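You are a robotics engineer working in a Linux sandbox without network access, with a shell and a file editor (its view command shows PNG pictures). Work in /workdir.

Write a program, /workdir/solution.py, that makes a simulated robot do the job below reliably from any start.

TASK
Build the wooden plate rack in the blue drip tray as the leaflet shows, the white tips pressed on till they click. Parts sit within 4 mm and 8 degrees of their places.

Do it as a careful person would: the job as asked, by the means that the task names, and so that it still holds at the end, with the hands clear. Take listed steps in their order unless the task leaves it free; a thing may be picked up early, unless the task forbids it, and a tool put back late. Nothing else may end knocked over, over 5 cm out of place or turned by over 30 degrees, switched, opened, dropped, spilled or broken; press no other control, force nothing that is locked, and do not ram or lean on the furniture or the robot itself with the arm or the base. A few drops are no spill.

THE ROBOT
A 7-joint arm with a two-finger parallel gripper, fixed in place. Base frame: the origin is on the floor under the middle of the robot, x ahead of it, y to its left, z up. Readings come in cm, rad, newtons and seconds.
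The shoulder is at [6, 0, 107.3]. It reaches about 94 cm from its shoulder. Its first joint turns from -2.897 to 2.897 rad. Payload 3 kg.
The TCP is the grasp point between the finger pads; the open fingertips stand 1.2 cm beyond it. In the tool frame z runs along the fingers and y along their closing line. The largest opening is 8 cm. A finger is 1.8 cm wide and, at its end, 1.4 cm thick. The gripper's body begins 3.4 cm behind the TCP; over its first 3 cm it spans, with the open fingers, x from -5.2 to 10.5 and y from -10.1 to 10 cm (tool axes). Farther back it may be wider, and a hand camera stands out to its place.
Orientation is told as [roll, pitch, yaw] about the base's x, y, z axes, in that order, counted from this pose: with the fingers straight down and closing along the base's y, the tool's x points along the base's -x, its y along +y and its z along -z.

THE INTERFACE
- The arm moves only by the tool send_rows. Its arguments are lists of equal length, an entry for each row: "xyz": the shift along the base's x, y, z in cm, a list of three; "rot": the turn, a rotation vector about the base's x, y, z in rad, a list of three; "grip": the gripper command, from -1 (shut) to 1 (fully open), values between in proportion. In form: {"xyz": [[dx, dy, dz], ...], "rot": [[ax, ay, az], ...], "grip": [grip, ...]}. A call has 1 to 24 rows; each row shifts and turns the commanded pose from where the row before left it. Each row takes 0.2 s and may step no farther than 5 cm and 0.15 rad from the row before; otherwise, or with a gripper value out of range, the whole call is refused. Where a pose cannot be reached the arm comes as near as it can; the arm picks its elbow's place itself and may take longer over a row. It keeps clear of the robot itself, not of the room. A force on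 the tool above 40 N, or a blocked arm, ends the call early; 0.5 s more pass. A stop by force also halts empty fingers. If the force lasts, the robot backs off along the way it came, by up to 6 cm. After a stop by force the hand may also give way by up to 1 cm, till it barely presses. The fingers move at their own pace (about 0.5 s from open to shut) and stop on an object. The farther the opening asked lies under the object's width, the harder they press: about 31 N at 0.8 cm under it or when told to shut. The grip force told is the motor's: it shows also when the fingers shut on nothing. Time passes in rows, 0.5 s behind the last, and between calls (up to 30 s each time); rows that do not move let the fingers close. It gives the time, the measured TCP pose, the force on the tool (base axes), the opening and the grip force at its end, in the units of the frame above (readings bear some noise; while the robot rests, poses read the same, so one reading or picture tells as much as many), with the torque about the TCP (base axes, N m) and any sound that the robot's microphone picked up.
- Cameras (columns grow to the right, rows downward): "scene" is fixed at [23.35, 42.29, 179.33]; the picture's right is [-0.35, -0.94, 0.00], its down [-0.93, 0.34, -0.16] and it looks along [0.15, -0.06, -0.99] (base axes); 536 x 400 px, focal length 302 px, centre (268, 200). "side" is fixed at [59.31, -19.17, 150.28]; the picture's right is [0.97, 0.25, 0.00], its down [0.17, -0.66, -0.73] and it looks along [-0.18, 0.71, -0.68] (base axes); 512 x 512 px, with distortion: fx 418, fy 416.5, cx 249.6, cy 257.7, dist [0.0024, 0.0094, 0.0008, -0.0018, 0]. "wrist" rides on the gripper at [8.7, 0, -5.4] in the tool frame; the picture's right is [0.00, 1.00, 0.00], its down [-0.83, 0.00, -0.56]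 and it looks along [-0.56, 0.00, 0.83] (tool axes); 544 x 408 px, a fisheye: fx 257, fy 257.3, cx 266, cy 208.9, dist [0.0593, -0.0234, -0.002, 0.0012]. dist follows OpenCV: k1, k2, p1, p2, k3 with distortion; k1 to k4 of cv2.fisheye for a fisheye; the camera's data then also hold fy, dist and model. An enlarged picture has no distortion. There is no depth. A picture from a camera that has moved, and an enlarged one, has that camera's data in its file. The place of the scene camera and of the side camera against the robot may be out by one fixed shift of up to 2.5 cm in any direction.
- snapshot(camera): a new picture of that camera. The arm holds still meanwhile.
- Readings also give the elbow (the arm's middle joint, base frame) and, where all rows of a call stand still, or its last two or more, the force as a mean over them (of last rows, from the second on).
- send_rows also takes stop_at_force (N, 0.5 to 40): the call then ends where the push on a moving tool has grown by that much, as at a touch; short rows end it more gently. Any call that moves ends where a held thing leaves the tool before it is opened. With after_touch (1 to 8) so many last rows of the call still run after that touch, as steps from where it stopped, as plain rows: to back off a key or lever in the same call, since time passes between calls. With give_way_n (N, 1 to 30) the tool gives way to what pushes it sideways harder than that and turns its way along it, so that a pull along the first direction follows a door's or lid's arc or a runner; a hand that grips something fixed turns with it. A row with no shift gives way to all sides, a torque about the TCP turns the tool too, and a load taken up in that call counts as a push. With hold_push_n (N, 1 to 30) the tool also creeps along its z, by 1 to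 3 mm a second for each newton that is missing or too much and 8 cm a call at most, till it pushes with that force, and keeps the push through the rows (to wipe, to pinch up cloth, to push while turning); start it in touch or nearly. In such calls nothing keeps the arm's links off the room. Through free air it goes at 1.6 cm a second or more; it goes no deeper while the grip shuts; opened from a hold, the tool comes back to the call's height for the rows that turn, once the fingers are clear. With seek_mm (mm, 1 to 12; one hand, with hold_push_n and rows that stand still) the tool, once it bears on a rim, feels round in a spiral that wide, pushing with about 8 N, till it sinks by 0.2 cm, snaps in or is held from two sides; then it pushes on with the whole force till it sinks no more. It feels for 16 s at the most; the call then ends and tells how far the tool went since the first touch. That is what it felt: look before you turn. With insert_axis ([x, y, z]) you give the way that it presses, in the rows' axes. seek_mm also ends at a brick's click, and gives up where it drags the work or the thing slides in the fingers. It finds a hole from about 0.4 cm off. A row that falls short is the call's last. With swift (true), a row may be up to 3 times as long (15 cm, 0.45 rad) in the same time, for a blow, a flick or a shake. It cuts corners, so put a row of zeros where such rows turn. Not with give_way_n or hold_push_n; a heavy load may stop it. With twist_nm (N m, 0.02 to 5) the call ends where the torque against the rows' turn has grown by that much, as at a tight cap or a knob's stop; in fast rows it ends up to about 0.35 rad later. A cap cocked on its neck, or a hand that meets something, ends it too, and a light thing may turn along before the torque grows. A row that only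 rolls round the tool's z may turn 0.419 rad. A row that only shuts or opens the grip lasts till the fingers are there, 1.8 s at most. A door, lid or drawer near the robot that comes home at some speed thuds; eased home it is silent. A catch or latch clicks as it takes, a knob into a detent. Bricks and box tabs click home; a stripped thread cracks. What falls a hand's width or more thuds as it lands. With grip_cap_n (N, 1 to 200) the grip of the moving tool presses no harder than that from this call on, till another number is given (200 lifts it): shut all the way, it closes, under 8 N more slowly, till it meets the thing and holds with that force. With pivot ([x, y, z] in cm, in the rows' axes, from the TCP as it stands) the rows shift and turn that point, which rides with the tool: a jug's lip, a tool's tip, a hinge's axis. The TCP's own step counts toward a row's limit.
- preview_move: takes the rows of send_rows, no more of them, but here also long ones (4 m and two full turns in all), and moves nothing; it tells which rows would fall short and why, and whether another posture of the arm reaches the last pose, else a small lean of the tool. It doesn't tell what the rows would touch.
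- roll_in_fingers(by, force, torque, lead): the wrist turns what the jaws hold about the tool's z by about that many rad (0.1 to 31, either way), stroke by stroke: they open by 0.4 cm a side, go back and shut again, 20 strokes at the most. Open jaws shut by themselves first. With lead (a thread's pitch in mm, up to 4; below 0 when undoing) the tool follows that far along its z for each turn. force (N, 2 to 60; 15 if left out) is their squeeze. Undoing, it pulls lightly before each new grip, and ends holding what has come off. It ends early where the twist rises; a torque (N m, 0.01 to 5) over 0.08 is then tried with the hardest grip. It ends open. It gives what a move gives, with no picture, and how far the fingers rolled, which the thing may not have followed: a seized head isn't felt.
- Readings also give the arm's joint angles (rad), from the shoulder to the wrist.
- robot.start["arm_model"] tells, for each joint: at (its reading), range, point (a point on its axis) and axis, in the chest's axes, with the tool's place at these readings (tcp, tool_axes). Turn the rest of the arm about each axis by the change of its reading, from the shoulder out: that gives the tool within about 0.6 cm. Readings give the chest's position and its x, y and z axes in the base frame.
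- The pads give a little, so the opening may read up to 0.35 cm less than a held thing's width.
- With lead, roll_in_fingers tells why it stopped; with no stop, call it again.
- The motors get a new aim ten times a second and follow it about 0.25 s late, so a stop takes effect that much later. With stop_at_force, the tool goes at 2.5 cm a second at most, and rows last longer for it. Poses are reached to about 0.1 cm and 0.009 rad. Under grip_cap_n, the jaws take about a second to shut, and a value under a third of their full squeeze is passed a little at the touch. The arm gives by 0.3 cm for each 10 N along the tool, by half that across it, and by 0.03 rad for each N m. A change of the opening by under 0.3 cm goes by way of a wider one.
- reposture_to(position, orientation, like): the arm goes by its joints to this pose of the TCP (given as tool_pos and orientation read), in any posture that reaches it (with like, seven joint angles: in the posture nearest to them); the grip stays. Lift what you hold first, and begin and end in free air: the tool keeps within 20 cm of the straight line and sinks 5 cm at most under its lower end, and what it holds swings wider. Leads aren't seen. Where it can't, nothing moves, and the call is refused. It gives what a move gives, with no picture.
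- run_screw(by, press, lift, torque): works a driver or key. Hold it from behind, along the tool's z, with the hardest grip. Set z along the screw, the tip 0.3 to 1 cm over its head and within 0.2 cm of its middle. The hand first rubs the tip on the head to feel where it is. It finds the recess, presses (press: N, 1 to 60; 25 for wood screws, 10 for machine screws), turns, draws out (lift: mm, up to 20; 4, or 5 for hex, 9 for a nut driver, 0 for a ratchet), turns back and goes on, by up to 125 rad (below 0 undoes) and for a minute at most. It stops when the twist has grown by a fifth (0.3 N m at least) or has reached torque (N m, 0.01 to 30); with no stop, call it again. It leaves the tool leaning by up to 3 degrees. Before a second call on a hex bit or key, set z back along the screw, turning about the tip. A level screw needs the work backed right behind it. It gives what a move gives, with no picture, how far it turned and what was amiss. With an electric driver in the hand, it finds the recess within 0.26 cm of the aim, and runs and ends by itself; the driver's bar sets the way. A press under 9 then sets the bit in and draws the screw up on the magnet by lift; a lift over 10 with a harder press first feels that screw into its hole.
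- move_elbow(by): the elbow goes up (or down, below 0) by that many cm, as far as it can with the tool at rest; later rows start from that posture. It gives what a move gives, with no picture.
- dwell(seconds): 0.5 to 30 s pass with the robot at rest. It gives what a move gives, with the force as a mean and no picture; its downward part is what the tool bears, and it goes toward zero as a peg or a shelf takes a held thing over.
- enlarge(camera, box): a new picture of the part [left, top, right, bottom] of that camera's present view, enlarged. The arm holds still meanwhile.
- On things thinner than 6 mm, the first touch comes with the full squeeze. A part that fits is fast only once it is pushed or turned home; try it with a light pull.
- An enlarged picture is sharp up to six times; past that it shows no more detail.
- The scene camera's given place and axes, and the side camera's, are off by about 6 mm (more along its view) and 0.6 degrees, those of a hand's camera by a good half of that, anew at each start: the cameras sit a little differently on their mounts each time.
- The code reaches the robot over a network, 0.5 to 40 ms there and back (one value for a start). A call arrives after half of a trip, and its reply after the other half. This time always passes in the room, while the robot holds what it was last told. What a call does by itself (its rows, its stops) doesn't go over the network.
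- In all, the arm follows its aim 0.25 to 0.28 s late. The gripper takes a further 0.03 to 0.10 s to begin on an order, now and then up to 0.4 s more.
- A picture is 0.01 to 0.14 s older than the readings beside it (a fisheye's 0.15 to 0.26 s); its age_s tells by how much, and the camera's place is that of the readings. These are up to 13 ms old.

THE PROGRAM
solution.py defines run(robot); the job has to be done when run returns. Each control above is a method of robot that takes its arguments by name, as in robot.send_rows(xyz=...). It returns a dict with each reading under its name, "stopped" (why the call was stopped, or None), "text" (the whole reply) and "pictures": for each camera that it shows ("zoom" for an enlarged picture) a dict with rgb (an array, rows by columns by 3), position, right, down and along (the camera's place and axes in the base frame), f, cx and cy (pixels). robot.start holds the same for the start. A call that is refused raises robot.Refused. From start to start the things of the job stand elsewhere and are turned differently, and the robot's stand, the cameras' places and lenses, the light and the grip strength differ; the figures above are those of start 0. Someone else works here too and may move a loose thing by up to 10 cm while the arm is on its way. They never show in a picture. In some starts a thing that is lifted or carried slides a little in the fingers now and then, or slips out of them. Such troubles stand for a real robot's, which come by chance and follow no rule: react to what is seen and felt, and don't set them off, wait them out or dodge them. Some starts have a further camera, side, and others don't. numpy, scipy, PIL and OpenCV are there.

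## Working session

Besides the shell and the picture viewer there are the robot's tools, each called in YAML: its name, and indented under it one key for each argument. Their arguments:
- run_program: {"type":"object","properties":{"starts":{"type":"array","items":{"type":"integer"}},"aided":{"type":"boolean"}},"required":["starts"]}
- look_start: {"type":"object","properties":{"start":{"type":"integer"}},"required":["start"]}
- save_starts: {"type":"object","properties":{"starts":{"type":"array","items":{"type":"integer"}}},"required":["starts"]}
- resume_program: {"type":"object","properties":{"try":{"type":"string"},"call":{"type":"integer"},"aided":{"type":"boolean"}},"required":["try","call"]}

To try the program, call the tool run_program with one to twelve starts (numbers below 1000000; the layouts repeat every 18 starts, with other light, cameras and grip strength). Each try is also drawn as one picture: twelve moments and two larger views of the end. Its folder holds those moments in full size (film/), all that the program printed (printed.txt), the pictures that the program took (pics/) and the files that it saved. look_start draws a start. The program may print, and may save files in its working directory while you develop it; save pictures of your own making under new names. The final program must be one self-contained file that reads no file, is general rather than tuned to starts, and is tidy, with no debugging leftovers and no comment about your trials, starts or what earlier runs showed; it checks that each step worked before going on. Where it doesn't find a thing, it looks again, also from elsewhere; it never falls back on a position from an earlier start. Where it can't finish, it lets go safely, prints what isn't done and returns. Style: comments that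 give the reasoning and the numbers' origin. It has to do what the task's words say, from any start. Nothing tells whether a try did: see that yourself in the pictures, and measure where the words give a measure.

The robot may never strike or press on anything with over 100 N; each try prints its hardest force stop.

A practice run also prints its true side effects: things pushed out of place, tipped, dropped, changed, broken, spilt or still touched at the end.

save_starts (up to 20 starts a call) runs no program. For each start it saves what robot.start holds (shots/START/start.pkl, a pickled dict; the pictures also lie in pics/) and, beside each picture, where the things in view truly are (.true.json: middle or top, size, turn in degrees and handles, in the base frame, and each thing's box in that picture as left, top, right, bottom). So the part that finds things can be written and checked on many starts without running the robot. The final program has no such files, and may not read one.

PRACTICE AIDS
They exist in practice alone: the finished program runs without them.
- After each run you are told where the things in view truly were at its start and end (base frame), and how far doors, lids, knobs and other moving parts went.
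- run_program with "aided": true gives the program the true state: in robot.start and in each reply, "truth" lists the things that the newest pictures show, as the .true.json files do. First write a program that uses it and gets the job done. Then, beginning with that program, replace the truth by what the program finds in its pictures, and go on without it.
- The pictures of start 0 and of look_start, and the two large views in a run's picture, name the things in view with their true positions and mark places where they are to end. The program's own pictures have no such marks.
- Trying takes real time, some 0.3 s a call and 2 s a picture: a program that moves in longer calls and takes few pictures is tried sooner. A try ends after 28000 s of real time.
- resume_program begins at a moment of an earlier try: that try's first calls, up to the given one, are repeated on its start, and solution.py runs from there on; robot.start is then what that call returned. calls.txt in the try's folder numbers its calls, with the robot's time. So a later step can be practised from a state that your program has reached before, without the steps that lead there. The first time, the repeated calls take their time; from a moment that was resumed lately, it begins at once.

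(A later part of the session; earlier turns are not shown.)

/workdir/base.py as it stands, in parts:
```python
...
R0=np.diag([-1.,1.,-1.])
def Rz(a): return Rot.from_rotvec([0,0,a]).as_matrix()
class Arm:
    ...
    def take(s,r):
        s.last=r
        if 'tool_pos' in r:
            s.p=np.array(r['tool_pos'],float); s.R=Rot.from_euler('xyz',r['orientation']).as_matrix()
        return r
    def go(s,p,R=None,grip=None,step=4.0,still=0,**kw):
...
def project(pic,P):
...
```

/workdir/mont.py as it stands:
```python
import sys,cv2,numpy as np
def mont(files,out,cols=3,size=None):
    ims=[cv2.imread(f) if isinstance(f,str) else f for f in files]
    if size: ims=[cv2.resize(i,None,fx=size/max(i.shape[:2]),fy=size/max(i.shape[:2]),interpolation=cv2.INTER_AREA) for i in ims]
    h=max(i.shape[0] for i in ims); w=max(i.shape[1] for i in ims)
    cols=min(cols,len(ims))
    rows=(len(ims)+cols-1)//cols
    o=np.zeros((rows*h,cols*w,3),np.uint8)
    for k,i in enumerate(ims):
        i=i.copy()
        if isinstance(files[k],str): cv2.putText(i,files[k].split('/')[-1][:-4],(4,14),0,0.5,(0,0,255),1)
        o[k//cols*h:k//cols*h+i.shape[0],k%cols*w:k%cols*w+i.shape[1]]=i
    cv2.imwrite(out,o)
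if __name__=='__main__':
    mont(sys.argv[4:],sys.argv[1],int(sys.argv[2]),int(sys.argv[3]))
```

```bash
cd /workdir; head -70 runs/005_start0/printed.txt; ls runs/005_start0
```

```text
aim [ 32.5   37.6  100.48] 45 0 
 got [32.47, 37.66, 100.45] [0.004, 0.003, 0.789] None
     [32.46, 37.64, 100.45] [0.004, 0.003, 0.785] [0.1, -0.2, 0.1]
     [32.46, 37.64, 100.45] [0.004, 0.003, 0.785] [0.2, 0.1, -0.3]
     [32.46, 37.64, 100.45] [0.004, 0.003, 0.785] [0.1, -0.5, -0.3]
   cam in tool [ 8.636 -0.074 -5.354] [-5.621e-01 -3.000e-04  8.271e-01] [-4.e-04  1.e+00 -0.e+00]
aim [42.86 47.96 98.86] 45 0.55 
 got [42.88, 47.88, 98.73] [-0.005, 0.543, 0.789] None
     [42.89, 47.89, 98.79] [-0.005, 0.541, 0.787] [0.7, 0.5, -0.1]
     [42.89, 47.89, 98.78] [-0.005, 0.541, 0.787] [0.2, 0.4, -0.5]
     [42.89, 47.89, 98.78] [-0.005, 0.541, 0.789] [-0.2, 0.7, 0.8]
   cam in tool [ 8.638 -0.06  -5.356] [-5.612e-01  7.000e-04  8.277e-01] [-6.0e-04  1.0e+00 -1.1e-03]
aim [42.86 43.44 98.86] -45 0.55 
 got [42.94, 43.45, 98.99] [-0.002, 0.558, -0.796] None
     [42.91, 43.45, 99.0] [0.0, 0.558, -0.791] [0.7, 0.3, 0.0]
     [42.9, 43.45, 99.0] [0.0, 0.558, -0.791] [0.2, 0.1, 0.7]
     [42.91, 43.45, 99.0] [0.0, 0.558, -0.791] [0.0, -0.5, -0.3]
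   cam in tool [ 8.579  0.018 -5.384] [-0.5616 -0.0009  0.8273] [4.0e-04 1.0e+00 1.4e-03]
aim [ 32.5   53.8  100.48] -45 0 
 got [32.52, 53.99, 100.36] [0.0, -0.004, -0.784] None
     [32.54, 53.96, 100.31] [-0.002, -0.002, -0.784] [0.5, 0.4, 0.0]
     [32.54, 53.96, 100.31] [-0.002, -0.002, -0.784] [0.3, -1.1, -0.3]
     [32.54, 53.96, 100.31] [-0.002, -0.002, -0.784] [-0.7, 0.0, 1.0]
   cam in tool [ 8.616  0.03  -5.327] [-5.619e-01  3.000e-04  8.272e-01] [-4.e-04  1.e+00 -5.e-04]
aim [ 48.7   37.6  100.48] 135 0 
 got [48.69, 37.42, 100.66] [0.003, -0.003, 2.358] None
     [48.66, 37.43, 100.66] [0.003, -0.003, 2.352] [-0.3, 0.2, 0.1]
     [48.66, 37.43, 100.66] [0.003, -0.003, 2.352] [-0.3, 0.6, -0.8]
     [48.66, 37.43, 100.66] [0.003, -0.003, 2.352] [-0.6, -1.1, -0.2]
   cam in tool [ 8.738 -0.049 -5.336] [-0.564   0.0015  0.8258] [ 0.001   0.9999 -0.0011]
aim [38.34 47.96 98.86] 135 0.55 
 got [38.3, 47.81, 98.96] [-0.004, 0.557, 2.353] None
     [38.25, 47.84, 98.92] [-0.002, 0.553, 2.356] [0.1, -0.4, -0.2]
     [38.25, 47.84, 98.92] [-0.002, 0.553, 2.356] [1.2, 0.3, 0.2]
     [38.25, 47.84, 98.92] [-0.002, 0.553, 2.356] [-0.5, -0.4, -0.3]
   cam in tool [ 8.722 -0.019 -5.287] [-5.637e-01  5.000e-04  8.259e-01] [ 2.0000e-04  1.0001e+00 -5.0000e-04]
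aim [ 43.55  46.77 100.86] 200 0.3 
 got [43.57, 46.91, 100.86] [-0.002, 0.304, -2.789] None
     [43.56, 46.94, 100.81] [-0.002, 0.304, -2.791] [-0.1, 0.2, 0.1]
     [43.56, 46.94, 100.81] [-0.002, 0.304, -2.791] [0.4, 0.3, -0.7]
     [43.56, 46.94, 100.81] [-0.002, 0.304, -2.791] [1.0, 0.7, -1.2]
   cam in tool [ 8.702  0.078 -5.33 ] [-0.5634 -0.0009  0.8261] [-7.e-04  1.e+00  5.e-04]
aim [40.6  43.72 97.02] 90 0.3 
 got [40.64, 43.65, 97.07] [-0.002, 0.293, 1.564] None
     [40.65, 43.66, 97.11] [-0.002, 0.293, 1.568] [-0.5, -0.1, -0.6]
     [40.65, 43.66, 97.1] [-0.002, 0.293, 1.568] [0.6, -0.1, 0.7]
     [40.65, 43.66, 97.1] [-0.002, 0.293, 1.568] [-0.4, -0.2, -0.2]
   cam in tool [ 8.679 -0.07  -5.33 ] [-0.562   0.0018  0.8271] [-2.0e-04  1.0e+00 -2.3e-03]
aim [ 53.74  60.24 101.16] 45 0.55 
 got [49.13, 54.13, 99.69] [0.03, 0.457, 1.082] None
     [49.11, 54.09, 99.67] [0.031, 0.459, 1.082] [1.1, -0.3, 0.6]
     [49.11, 54.09, 99.67] [0.031, 0.459, 1.082] [-0.3, -0.3, -0.7]
     [49.11, 54.09, 99.67] [0.031, 0.459, 1.082] [1.3, -0.3, -0.8]
   cam in tool [ 8.649 -0.078 -5.323] [-0.5626  0.0013  0.8268] [ 5.0e-04  1.0e+00 -1.2e-03]
aim [ 30.64  64.44 103.26] 45 0.55 
 got [41.66, 58.01, 101.07] [0.019, 0.492, 0.969] None
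     [41.68, 58.03, 101.11] [0.021, 0.492, 0.97] [0.2, -0.4, 0.0]
     [41.68, 58.03, 101.11] [0.021, 0.492, 0.97] [-0.4, -0.4, 0.5]
     [41.68, 58.03, 101.11] [0.021, 0.492, 0.97] [-0.1, 0.0, -0.4]
   cam in tool [ 8.649 -0.078 -5.329] [-0.5625  0.0013  0.8268] [ 3.0e-04  1.0e+00 -1.4e-03]
aim [ 20.4   54.2  100.88] 45 0.0 
 got [20.32, 54.2, 100.8] [-0.003, -0.005, 0.782] None
     [20.35, 54.23, 100.79] [-0.002, -0.002, 0.784] [-0.2, -0.8, 0.1]
     [20.35, 54.23, 100.79] [-0.002, -0.002, 0.784] [0.6, -0.2, -0.7]
     [20.35, 54.23, 100.79] [-0.002, -0.002, 0.784] [0.2, 0.4, 0.2]
   cam in tool [ 8.665 -0.072 -5.347] [-0.5616  0.0013  0.8274] [ 3.0e-04  1.0e+00 -1.4e-03]
aim [ 68.74  48.04 103.26] 45 0.55 
 got [55.2, 49.72, 102.39] [0.003, 0.393, 0.788] None
     [55.16, 49.77, 102.44] [0.002, 0.393, 0.788] [0.8, -0.3, -0.6]
     [55.16, 49.77, 102.43] [0.002, 0.393, 0.788] [1.0, 0.3, -0.5]
calls.txt
film
film.png
log.pkl
pics
printed.txt
solution.py
```

```bash
cd /workdir; python3 - <<'E'
import pickle,cv2
from mont import mont
L=pickle.load(open('runs/005_start0/log.pkl','rb'))
z=[p['rgb'][:,:,::-1] for r,p in L if 'model' not in p]
print(len(z))
mont(z[:12],'pics/m.png',4,420); mont(z[12:],'pics/m2.png',4,420)
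for s in range(18):
    d=pickle.load(open(f'shots/{s}/start.pkl','rb')); print(s,d['arm_model']['point'][0],d['arm_model']['range'][6], d['pictures']['side']['position'])
E
```

```text
20
0 [6.0, 0.0, 0.0] [-3.64774, 2.07694] [ 59.31 -19.17 150.28]
1 [6.0, 0.0, 0.0] [-3.64774, 2.07694] [ 89.5  -31.76 168.26]
2 [6.0, 0.0, 0.0] [-3.64774, 2.07694] [-18.41  63.69 146.22]
3 [6.0, 0.0, 0.0] [-3.64774, 2.07694] [ 49.05 -58.92 221.92]
4 [6.0, 0.0, 0.0] [-3.64774, 2.07694] [ -5.84  64.37 151.18]
5 [6.0, 0.0, 0.0] [-3.64774, 2.07694] [-21.51  57.43 148.56]
6 [6.0, 0.0, 0.0] [-3.64774, 2.07694] [-16.86  78.33 151.11]
7 [6.0, 0.0, 0.0] [-3.64774, 2.07694] [  9.66 -80.   161.18]
8 [6.0, 0.0, 0.0] [-3.64774, 2.07694] [ 88.16 -50.24 150.88]
9 [6.0, 0.0, 0.0] [-3.64774, 2.07694] [ 81.82 -49.69 163.35]
10 [6.0, 0.0, 0.0] [-3.64774, 2.07694] [ 74.65 -32.2  135.85]
11 [6.0, 0.0, 0.0] [-3.64774, 2.07694] [ 88.46 -51.51 156.35]
12 [6.0, 0.0, 0.0] [-3.64774, 2.07694] [-12.44  76.36 143.6 ]
13 [6.0, 0.0, 0.0] [-3.64774, 2.07694] [-16.86  69.28 143.57]
14 [6.0, 0.0, 0.0] [-3.64774, 2.07694] [ -9.28  69.32 154.86]
15 [6.0, 0.0, 0.0] [-3.64774, 2.07694] [ 39.45 -50.23 168.94]
16 [6.0, 0.0, 0.0] [-3.64774, 2.07694] [-40.61  61.04 178.75]
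17 [6.0, 0.0, 0.0] [-3.64774, 2.07694] [-15.52  69.81 131.26]
```

View /workdir/pics/m.png

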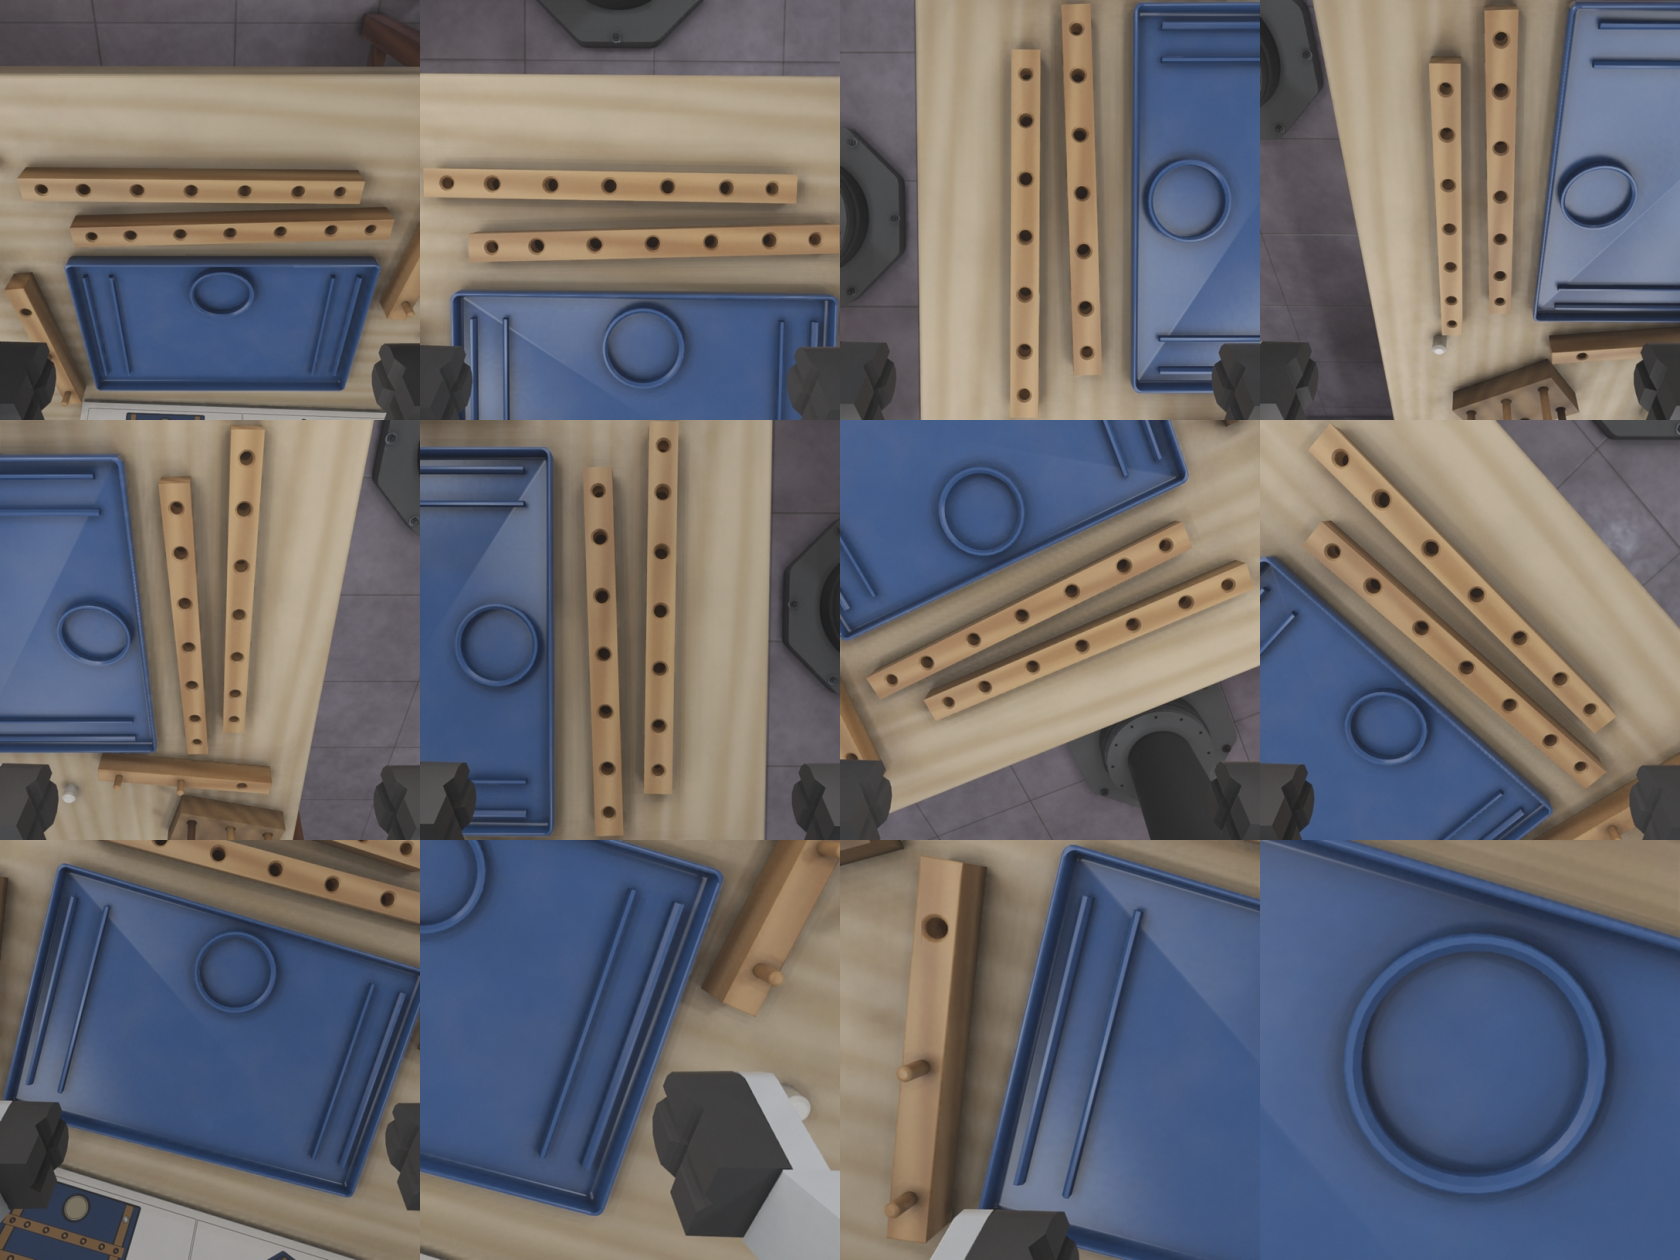

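View /workdir/pics/m2.png

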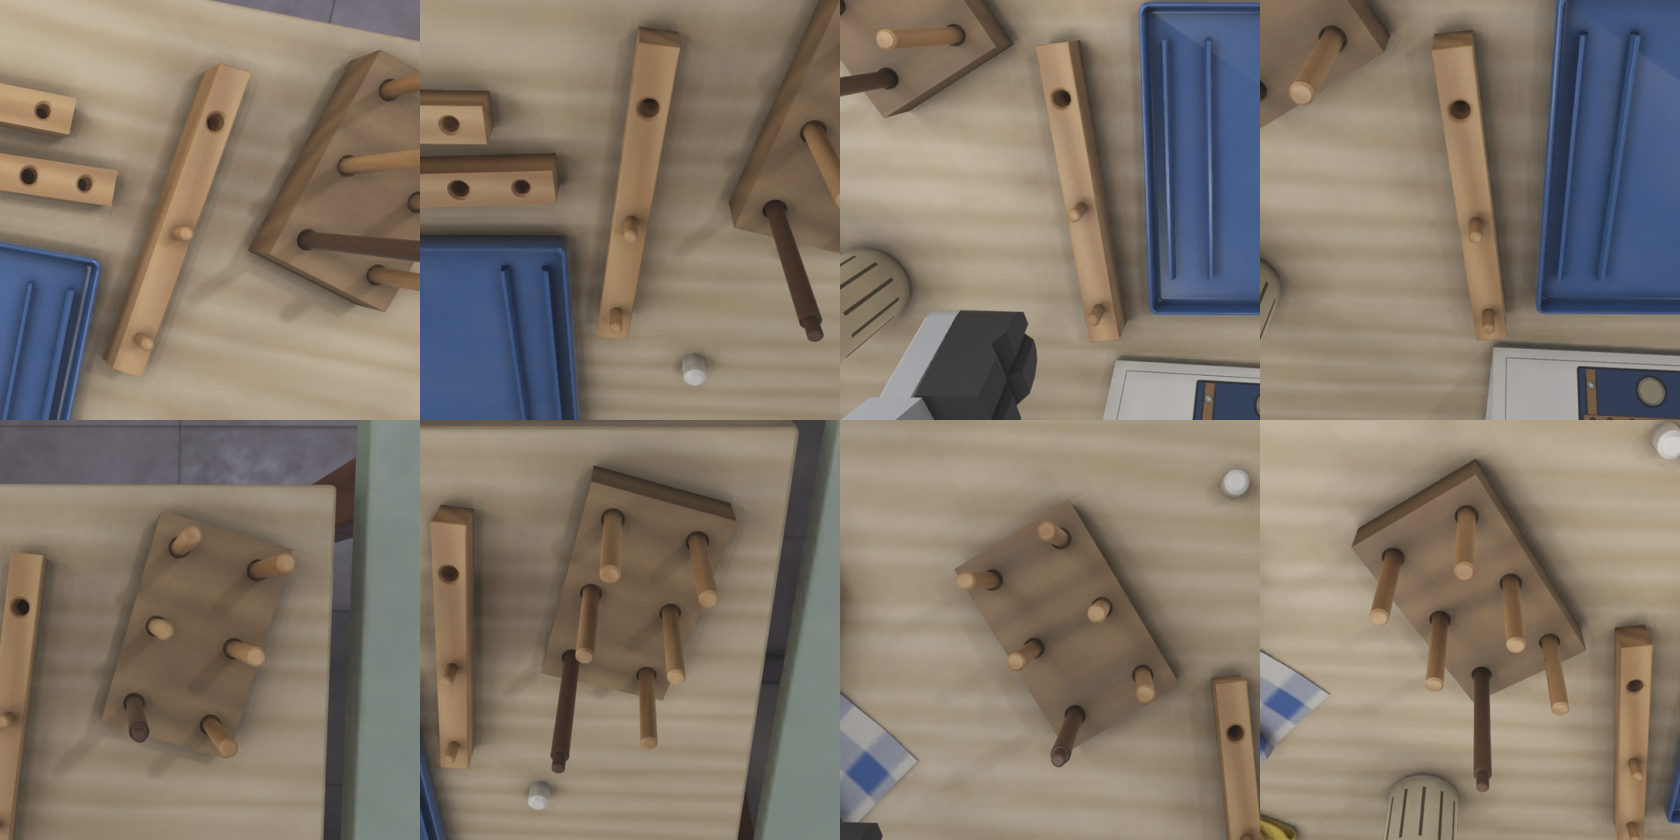

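```bash
cd /workdir; cat > t1.py <<'E'
def run(robot):
    a=Arm(robot)
    side=robot.start['pictures']['side']
    def zs(P,h):
        u,v=project(side,P); return robot.enlarge(camera='side',box=[int(u-h),int(v-h),int(u+h),int(v+h)])
    robot.enlarge(camera='wrist',box=[110,265,200,355])
    a.go([40,25,110]); 
    # tool x facing the camera's line of sight, then y, then oblique
    al=side['along']; rt=side['right']; dn=side['down']
    P=side['position']+al*48+dn*4
    for ang in (0,90,55):
        z=dn; x=Rot.from_rotvec(dn*np.radians(ang)).apply(-al); y=np.cross(z,x)
        T=np.stack([x,y,z],1); R=T@R0
        z0=np.array([0,0,-1.]); 
        print(robot.preview_move(xyz=[list(P-a.p)],rot=[list(Rot.from_matrix(R@a.R.T).as_rotvec())],grip=[1])['text'])
        r=a.go(P,R,still=3); print(r['text'])
        zs(a.p-8*(a.R@R0)[:,2],130); zs(a.p-1.5*(a.R@R0)[:,2],48)
    a.go([45,40,100],Rz(0.8),grip=-0.5,still=3)
    robot.enlarge(camera='wrist',box=[220,265,310,355])
    robot.snapshot(camera='wrist')
    print('small moves')
    def row(d,w=(0,0,0),n=1):
        r=robot.send_rows(xyz=[list(d)]*n,rot=[list(w)]*n,grip=[-0.5]*n); a.take(r); print(d,w,r['clock'],r['tool_pos'],r['orientation'],r['width'])
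    row((0,0,0));row((0,0,0));row((0,0,0))
    for k in range(5): row((0.05,0,0))
    for k in range(5): row((-0.05,0,0))
    for k in range(4): row((0,0.1,0))
    for k in range(4): row((0,0,-1))
    row((0,0,0));row((0,0,0))
    for k in range(4): row((0,0,0),(0,0,0.004))
    for k in range(4): row((0,0,0),(0.004,0,0))
    row((0,0,3),n=3); row((0,0,0));row((0,0,-3),n=3); row((0,0,0))
E
cat base.py t1.py > solution.py
```

```text
(no output)
```

run_program:
  starts: [0]

```text
start 0: the program ran to its end; ended at 41 s after 52 calls; force stops 0; side effects: none; picture: runs/006_start0/film.png
truly, at the start (base frame, cm): blue drip tray middle [51.6, 58.1, 74.8], turned -45.0 degrees; rack foot middle [28.5, 62.3, 76.0], turned -52.0 degrees; rack rail middle [40.3, 42.9, 75.0], turned -45.0 degrees; pale dowel middle [11.4, 67.1, 78.8], turned -61.0 degrees; pale dowel middle [13.9, 62.7, 78.8], turned -61.0 degrees; pale dowel middle [15.8, 69.5, 78.8], turned -61.0 degrees; pale dowel middle [18.2, 65.1, 78.8], turned -61.0 degrees; pale dowel middle [20.2, 71.9, 78.8], turned -61.0 degrees; dark peg middle [22.6, 67.6, 80.5], turned -61.0 degrees; rack foot middle [66.6, 45.9, 76.0], turned -38.0 degrees; rack rail middle [41.0, 48.5, 75.0], turned -43.0 degrees; pale dowel middle [61.8, 24.2, 78.8], turned -14.0 degrees; pale dowel middle [66.6, 23.0, 78.8], turned -14.0 degrees; pale dowel middle [63.0, 29.0, 78.8], turned -14.0 degrees; pale dowel middle [67.8, 27.9, 78.8], turned -14.0 degrees; pale dowel middle [64.2, 33.9, 78.8], turned -14.0 degrees
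truly, at the end (base frame, cm): blue drip tray middle [51.6, 58.1, 74.8], turned -45.0 degrees; rack foot middle [28.5, 62.3, 76.0], turned -52.0 degrees; rack rail middle [40.3, 42.9, 75.0], turned -45.0 degrees; pale dowel middle [11.4, 67.1, 78.8], turned -61.0 degrees; pale dowel middle [13.9, 62.7, 78.8], turned -61.0 degrees; pale dowel middle [15.8, 69.5, 78.8], turned -61.0 degrees; pale dowel middle [18.2, 65.1, 78.8], turned -61.0 degrees; pale dowel middle [20.2, 71.9, 78.8], turned -61.0 degrees; dark peg middle [22.6, 67.6, 80.5], turned -61.0 degrees; rack foot middle [66.6, 45.9, 76.0], turned -38.0 degrees; rack rail middle [41.0, 48.5, 75.0], turned -43.0 degrees; pale dowel middle [61.8, 24.2, 78.8], turned -14.0 degrees; pale dowel middle [66.6, 23.0, 78.8], turned -14.0 degrees; pale dowel middle [63.0, 29.0, 78.8], turned -14.0 degrees; pale dowel middle [67.8, 27.9, 78.8], turned -14.0 degrees; pale dowel middle [64.2, 33.9, 78.8], turned -14.0 degrees
03] [0.0, 0.002, 0.803] 2.0
(0, 0, 0) (0, 0, 0) 16.9 [44.98, 39.96, 100.03] [0.002, 0.002, 0.803] 2.0
(0.05, 0, 0) (0, 0, 0) 17.6 [45.09, 39.93, 100.03] [0.002, 0.002, 0.803] 2.0
(0.05, 0, 0) (0, 0, 0) 18.3 [45.14, 39.95, 100.06] [0.002, 0.004, 0.801] 2.0
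(0.05, 0, 0) (0, 0, 0) 19.1 [45.12, 39.97, 100.07] [0.0, 0.002, 0.803] 2.0
(0.05, 0, 0) (0, 0, 0) 19.8 [45.26, 40.03, 100.05] [0.002, 0.002, 0.803] 2.0
(0.05, 0, 0) (0, 0, 0) 20.5 [45.26, 40.04, 100.06] [0.002, 0.002, 0.803] 2.0
(-0.05, 0, 0) (0, 0, 0) 21.2 [45.26, 40.03, 100.05] [0.0, 0.002, 0.803] 2.0
(-0.05, 0, 0) (0, 0, 0) 22.0 [45.22, 39.95, 100.08] [0.0, 0.002, 0.803] 2.0
(-0.05, 0, 0) (0, 0, 0) 22.7 [45.13, 40.03, 100.03] [0.0, 0.002, 0.803] 2.0
(-0.05, 0, 0) (0, 0, 0) 23.4 [45.14, 40.02, 100.03] [0.002, 0.002, 0.803] 2.0
(-0.05, 0, 0) (0, 0, 0) 24.1 [45.06, 40.04, 99.94] [0.0, 0.002, 0.803] 2.0
(0, 0.1, 0) (0, 0, 0) 24.9 [45.06, 40.04, 99.95] [0.002, 0.002, 0.803] 2.0
(0, 0.1, 0) (0, 0, 0) 25.6 [45.01, 40.23, 99.95] [0.0, 0.002, 0.803] 2.0
(0, 0.1, 0) (0, 0, 0) 26.3 [45.01, 40.22, 99.96] [0.002, 0.002, 0.803] 2.0
(0, 0.1, 0) (0, 0, 0) 27.1 [45.05, 40.32, 99.96] [0.0, 0.002, 0.803] 2.0
(0, 0, -1) (0, 0, 0) 27.8 [45.03, 40.32, 98.99] [0.002, 0.004, 0.803] 2.0
(0, 0, -1) (0, 0, 0) 28.5 [45.08, 40.35, 97.95] [0.0, 0.002, 0.803] 2.0
(0, 0, -1) (0, 0, 0) 29.2 [45.06, 40.44, 97.06] [0.0, 0.002, 0.803] 2.0
(0, 0, -1) (0, 0, 0) 30.0 [44.98, 40.36, 96.01] [0.002, 0.002, 0.802] 2.0
(0, 0, 0) (0, 0, 0) 30.7 [44.95, 40.38, 96.01] [0.0, 0.002, 0.803] 2.0
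(0, 0, 0) (0, 0, 0) 31.4 [44.96, 40.38, 96.02] [0.002, 0.002, 0.803] 2.0
(0, 0, 0) (0, 0, 0.004) 32.1 [44.95, 40.38, 96.02] [0.0, 0.002, 0.803] 2.0
(0, 0, 0) (0, 0, 0.004) 32.9 [44.96, 40.38, 96.02] [0.0, 0.002, 0.812] 2.0
(0, 0, 0) (0, 0, 0.004) 33.6 [44.95, 40.38, 96.02] [0.0, 0.002, 0.812] 2.0
(0, 0, 0) (0, 0, 0.004) 34.3 [44.99, 40.48, 96.03] [0.0, 0.002, 0.82] 2.0
(0, 0, 0) (0.004, 0, 0) 35.0 [45.0, 40.46, 96.04] [0.003, -0.007, 0.82] 2.0
(0, 0, 0) (0.004, 0, 0) 35.8 [44.99, 40.46, 96.03] [0.003, -0.005, 0.821] 2.0
(0, 0, 0) (0.004, 0, 0) 36.5 [44.99, 40.46, 96.03] [0.003, -0.005, 0.821] 2.0
(0, 0, 0) (0.004, 0, 0) 37.2 [45.0, 40.41, 96.04] [0.007, -0.014, 0.82] 2.0
(0, 0, 3) (0, 0, 0) 38.3 [45.08, 40.36, 105.03] [0.007, -0.014, 0.82] 2.0
(0, 0, 0) (0, 0, 0) 39.1 [45.1, 40.4, 105.08] [0.007, -0.014, 0.82] 2.0
(0, 0, -3) (0, 0, 0) 40.2 [45.05, 40.41, 95.81] [0.009, -0.014, 0.819] 2.0
(0, 0, 0) (0, 0, 0) 40.9 [45.02, 40.44, 95.81] [0.007, -0.014, 0.821] 2.0
```

```bash
cd /workdir; head -50 runs/006_start0/printed.txt; python3 mont.py pics/m.png 3 520 runs/006_start0/pics/0*zoom.png runs/006_start0/pics/0[1-9]*wrist.png
```

```text
every row is in reach
clock: 5.9
tool_pos: [51.29, 12.18, 114.6]
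orientation: [-0.002, 0.743, 1.822]
contact_force: [0.1, -0.2, 0.1]
mean force: [0.06, -0.29, 0.17]
torque: [0.03, -0.06, 0.0]
width: 7.99
grasp_force: 0.2
joint angles: [1.049, -0.211, -0.469, 2.149, -0.785, 1.524, -1.038]
elbow: [9.23, -1.38, 139.56]
joints allow a turn about the tool's z of: [3.142, -2.618]
chest position: [-0.0, 0.02, 107.32]
chest axes: [[1.0, 0.0, 0.0], [0.0, 1.0, 0.0], [0.0, 0.0, 1.0]]
every row is in reach
clock: 9.5
tool_pos: [51.21, 12.08, 114.61]
orientation: [-0.749, 0.002, 0.255]
contact_force: [0.1, -0.5, 0.0]
mean force: [-0.06, 0.06, -0.21]
torque: [-0.01, 0.02, 0.02]
width: 7.99
grasp_force: 0.1
joint angles: [0.911, -0.204, -0.34, 2.155, -0.768, 1.506, 0.515]
elbow: [9.1, -0.59, 139.89]
joints allow a turn about the tool's z of: [1.571, -4.189]
chest position: [-0.0, 0.02, 107.32]
chest axes: [[1.0, 0.0, 0.0], [0.0, 1.0, 0.0], [0.0, 0.0, 1.0]]
every row is in reach
clock: 11.7
tool_pos: [51.2, 12.21, 114.65]
orientation: [-0.653, 0.403, 0.722]
contact_force: [-0.2, 0.1, -0.2]
mean force: [0.05, -0.19, 0.31]
torque: [-0.02, -0.03, 0.02]
width: 7.99
grasp_force: 0.0
joint angles: [1.0, -0.206, -0.421, 2.149, -0.78, 1.524, -0.082]
elbow: [9.28, -0.91, 139.99]
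joints allow a turn about the tool's z of: [2.094, -3.491]
chest position: [-0.0, 0.02, 107.32]
chest axes: [[1.0, 0.0, 0.0], [0.0, 1.0, 0.0], [0.0, 0.0, 1.0]]
small moves
(0, 0, 0) (0, 0, 0) 15.4 [44.98, 39.96, 100.04] [0.002, 0.002, 0.803] 2.0
(0, 0, 0) (0, 0, 0) 16.2 [44.98, 39.96, 100.03] [0.0, 0.002, 0.803] 2.0
(0, 0, 0) (0, 0, 0) 16.9 [44.98, 39.96, 100.03] [0.002, 0.002, 0.803] 2.0
(0.05, 0, 0) (0, 0, 0) 17.6 [45.09, 39.93, 100.03] [0.002, 0.002, 0.803] 2.0
(0.05, 0, 0) (0, 0, 0) 18.3 [45.14, 39.95, 100.06] [0.002, 0.004, 0.801] 2.0
(0.05, 0, 0) (0, 0, 0) 19.1 [45.12, 39.97, 100.07] [0.0, 0.002, 0.803] 2.0
(0.05, 0, 0) (0, 0, 0) 19.8 [45.26, 40.03, 100.05] [0.002, 0.002, 0.803] 2.0
```

View /workdir/pics/m.png

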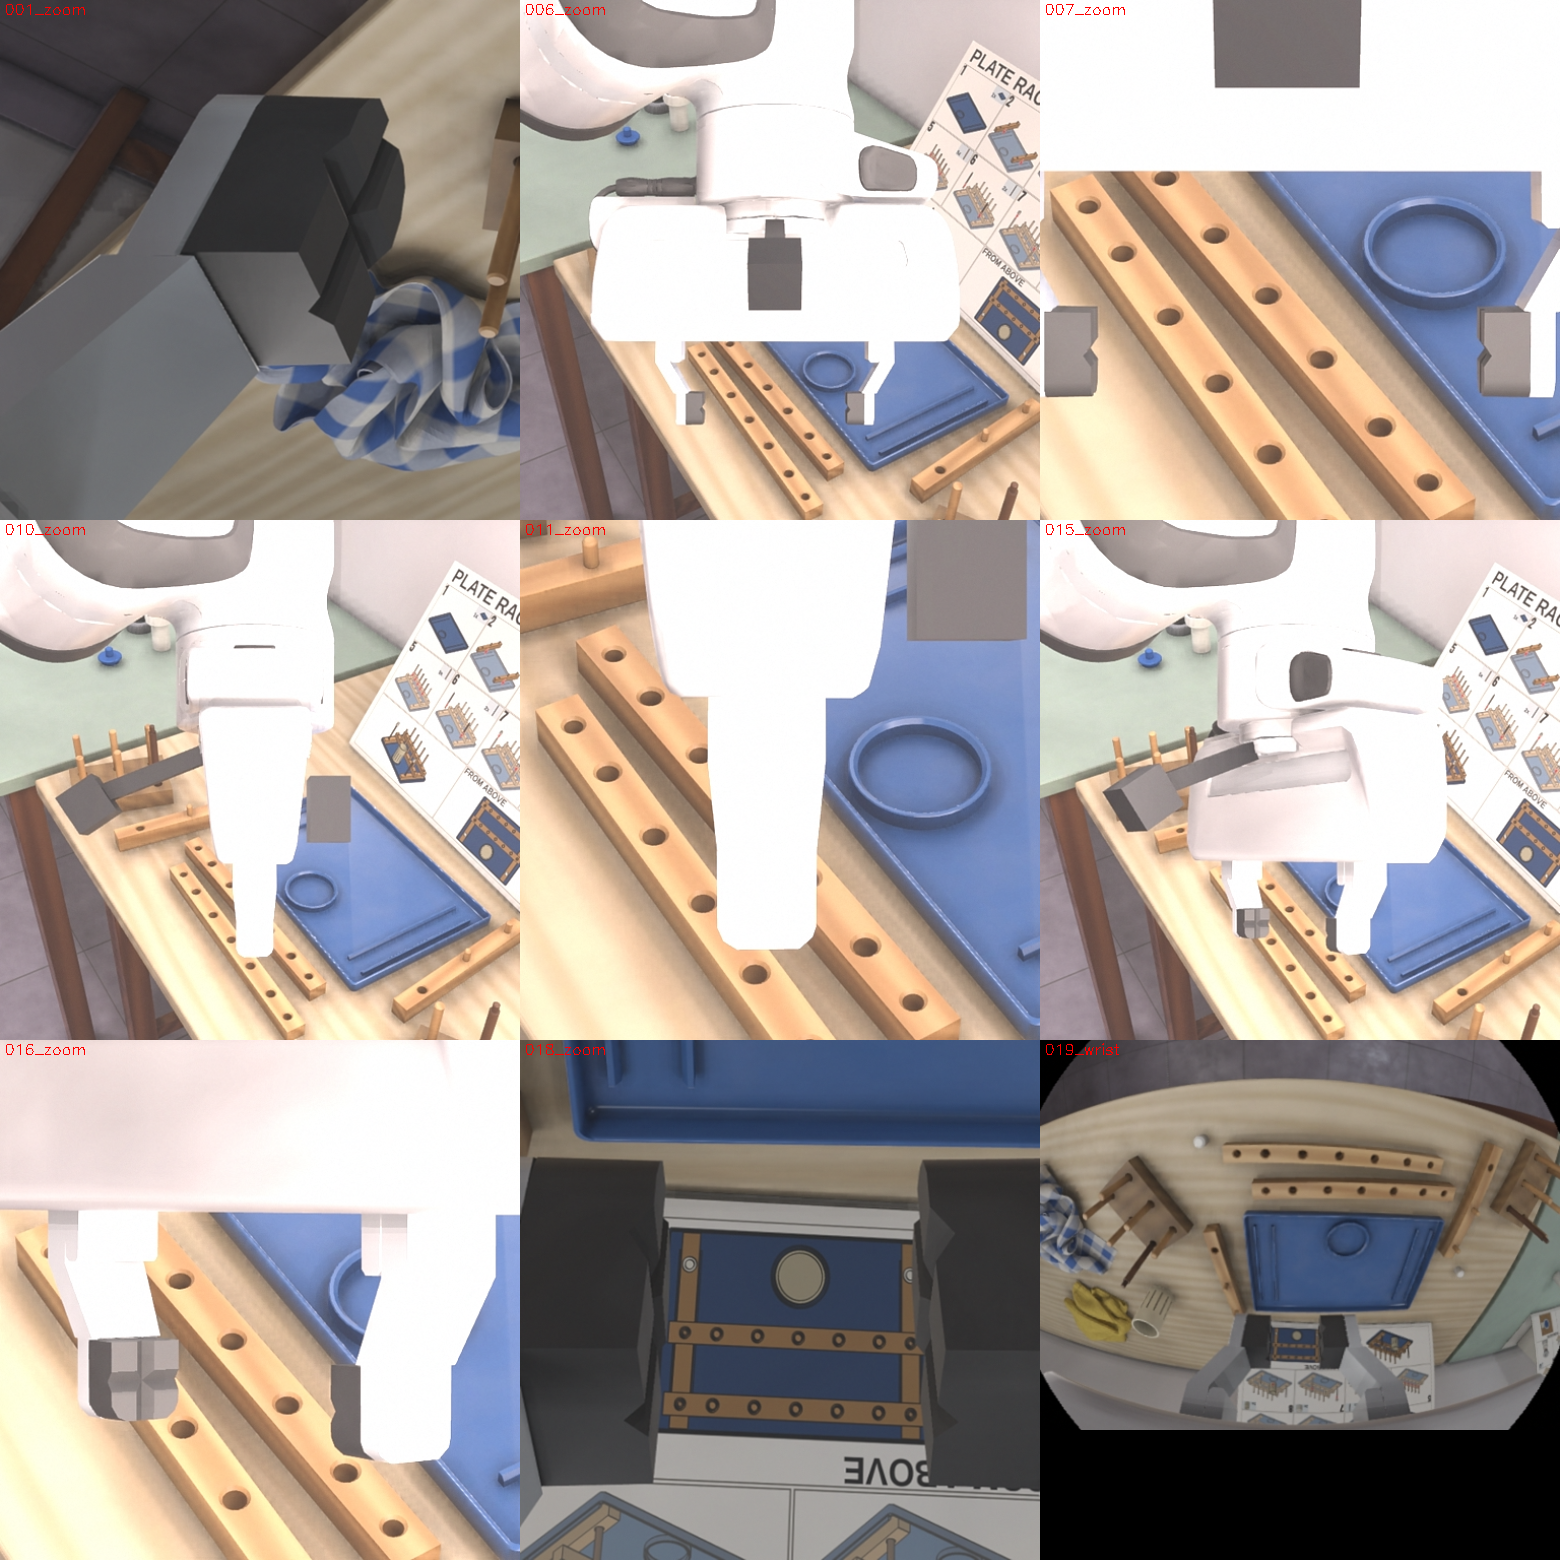

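```bash
cd /workdir; python3 - <<'E'
import pickle,cv2
from mont import mont
z=[pickle.load(open(f'shots/{s}/start.pkl','rb'))['pictures']['wrist']['rgb'][:,:,::-1] for s in range(18)]
mont(z[:16],'pics/m.png',4,420)
E
```

```text
(no output)
```

View /workdir/pics/m.png

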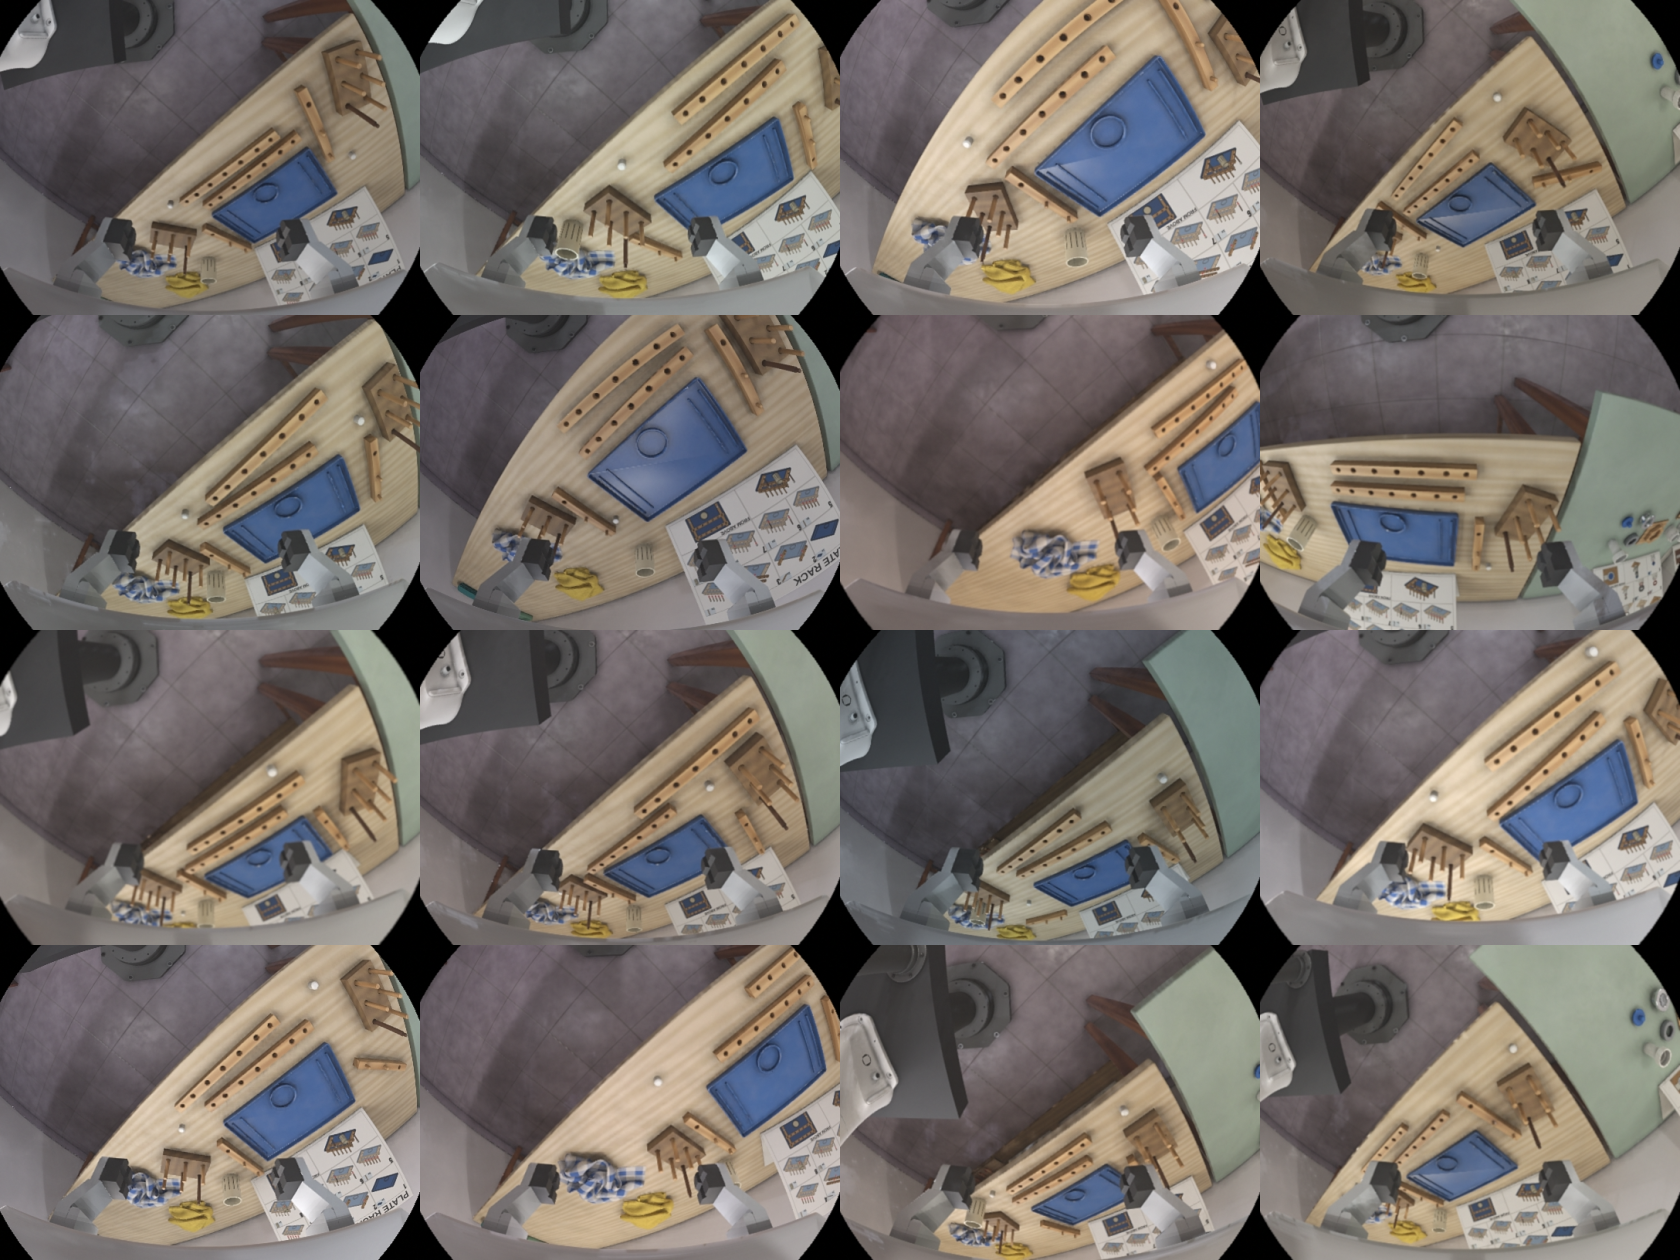

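```bash
cd /workdir; python3 - <<'E'
import pickle,cv2,numpy as np
from mont import mont
from base import project
L=pickle.load(open('runs/005_start0/log.pkl','rb'))
z=[p for r,p in L if 'model' not in p]
def ortho(p,c,yaw,zz,w,h,s):
    X,Y=np.meshgrid((np.arange(int(w*s))-w*s/2)/s,-(np.arange(int(h*s))-h*s/2)/s)
    ca,sa=np.cos(yaw),np.sin(yaw)
    P=np.stack([c[0]+ca*X-sa*Y,c[1]+sa*X+ca*Y,0*X+zz],-1)
    uv=project(p,P).astype(np.float32)
    return cv2.remap(p['rgb'][:,:,::-1],uv[...,0],uv[...,1],cv2.INTER_CUBIC)
o=[ortho(p,(40.3,42.9),np.radians(-45),76,32,4,50) for p in z[:8]]
cv2.imwrite('pics/m.png',np.vstack(o))
E
```

```text
(no output)
```

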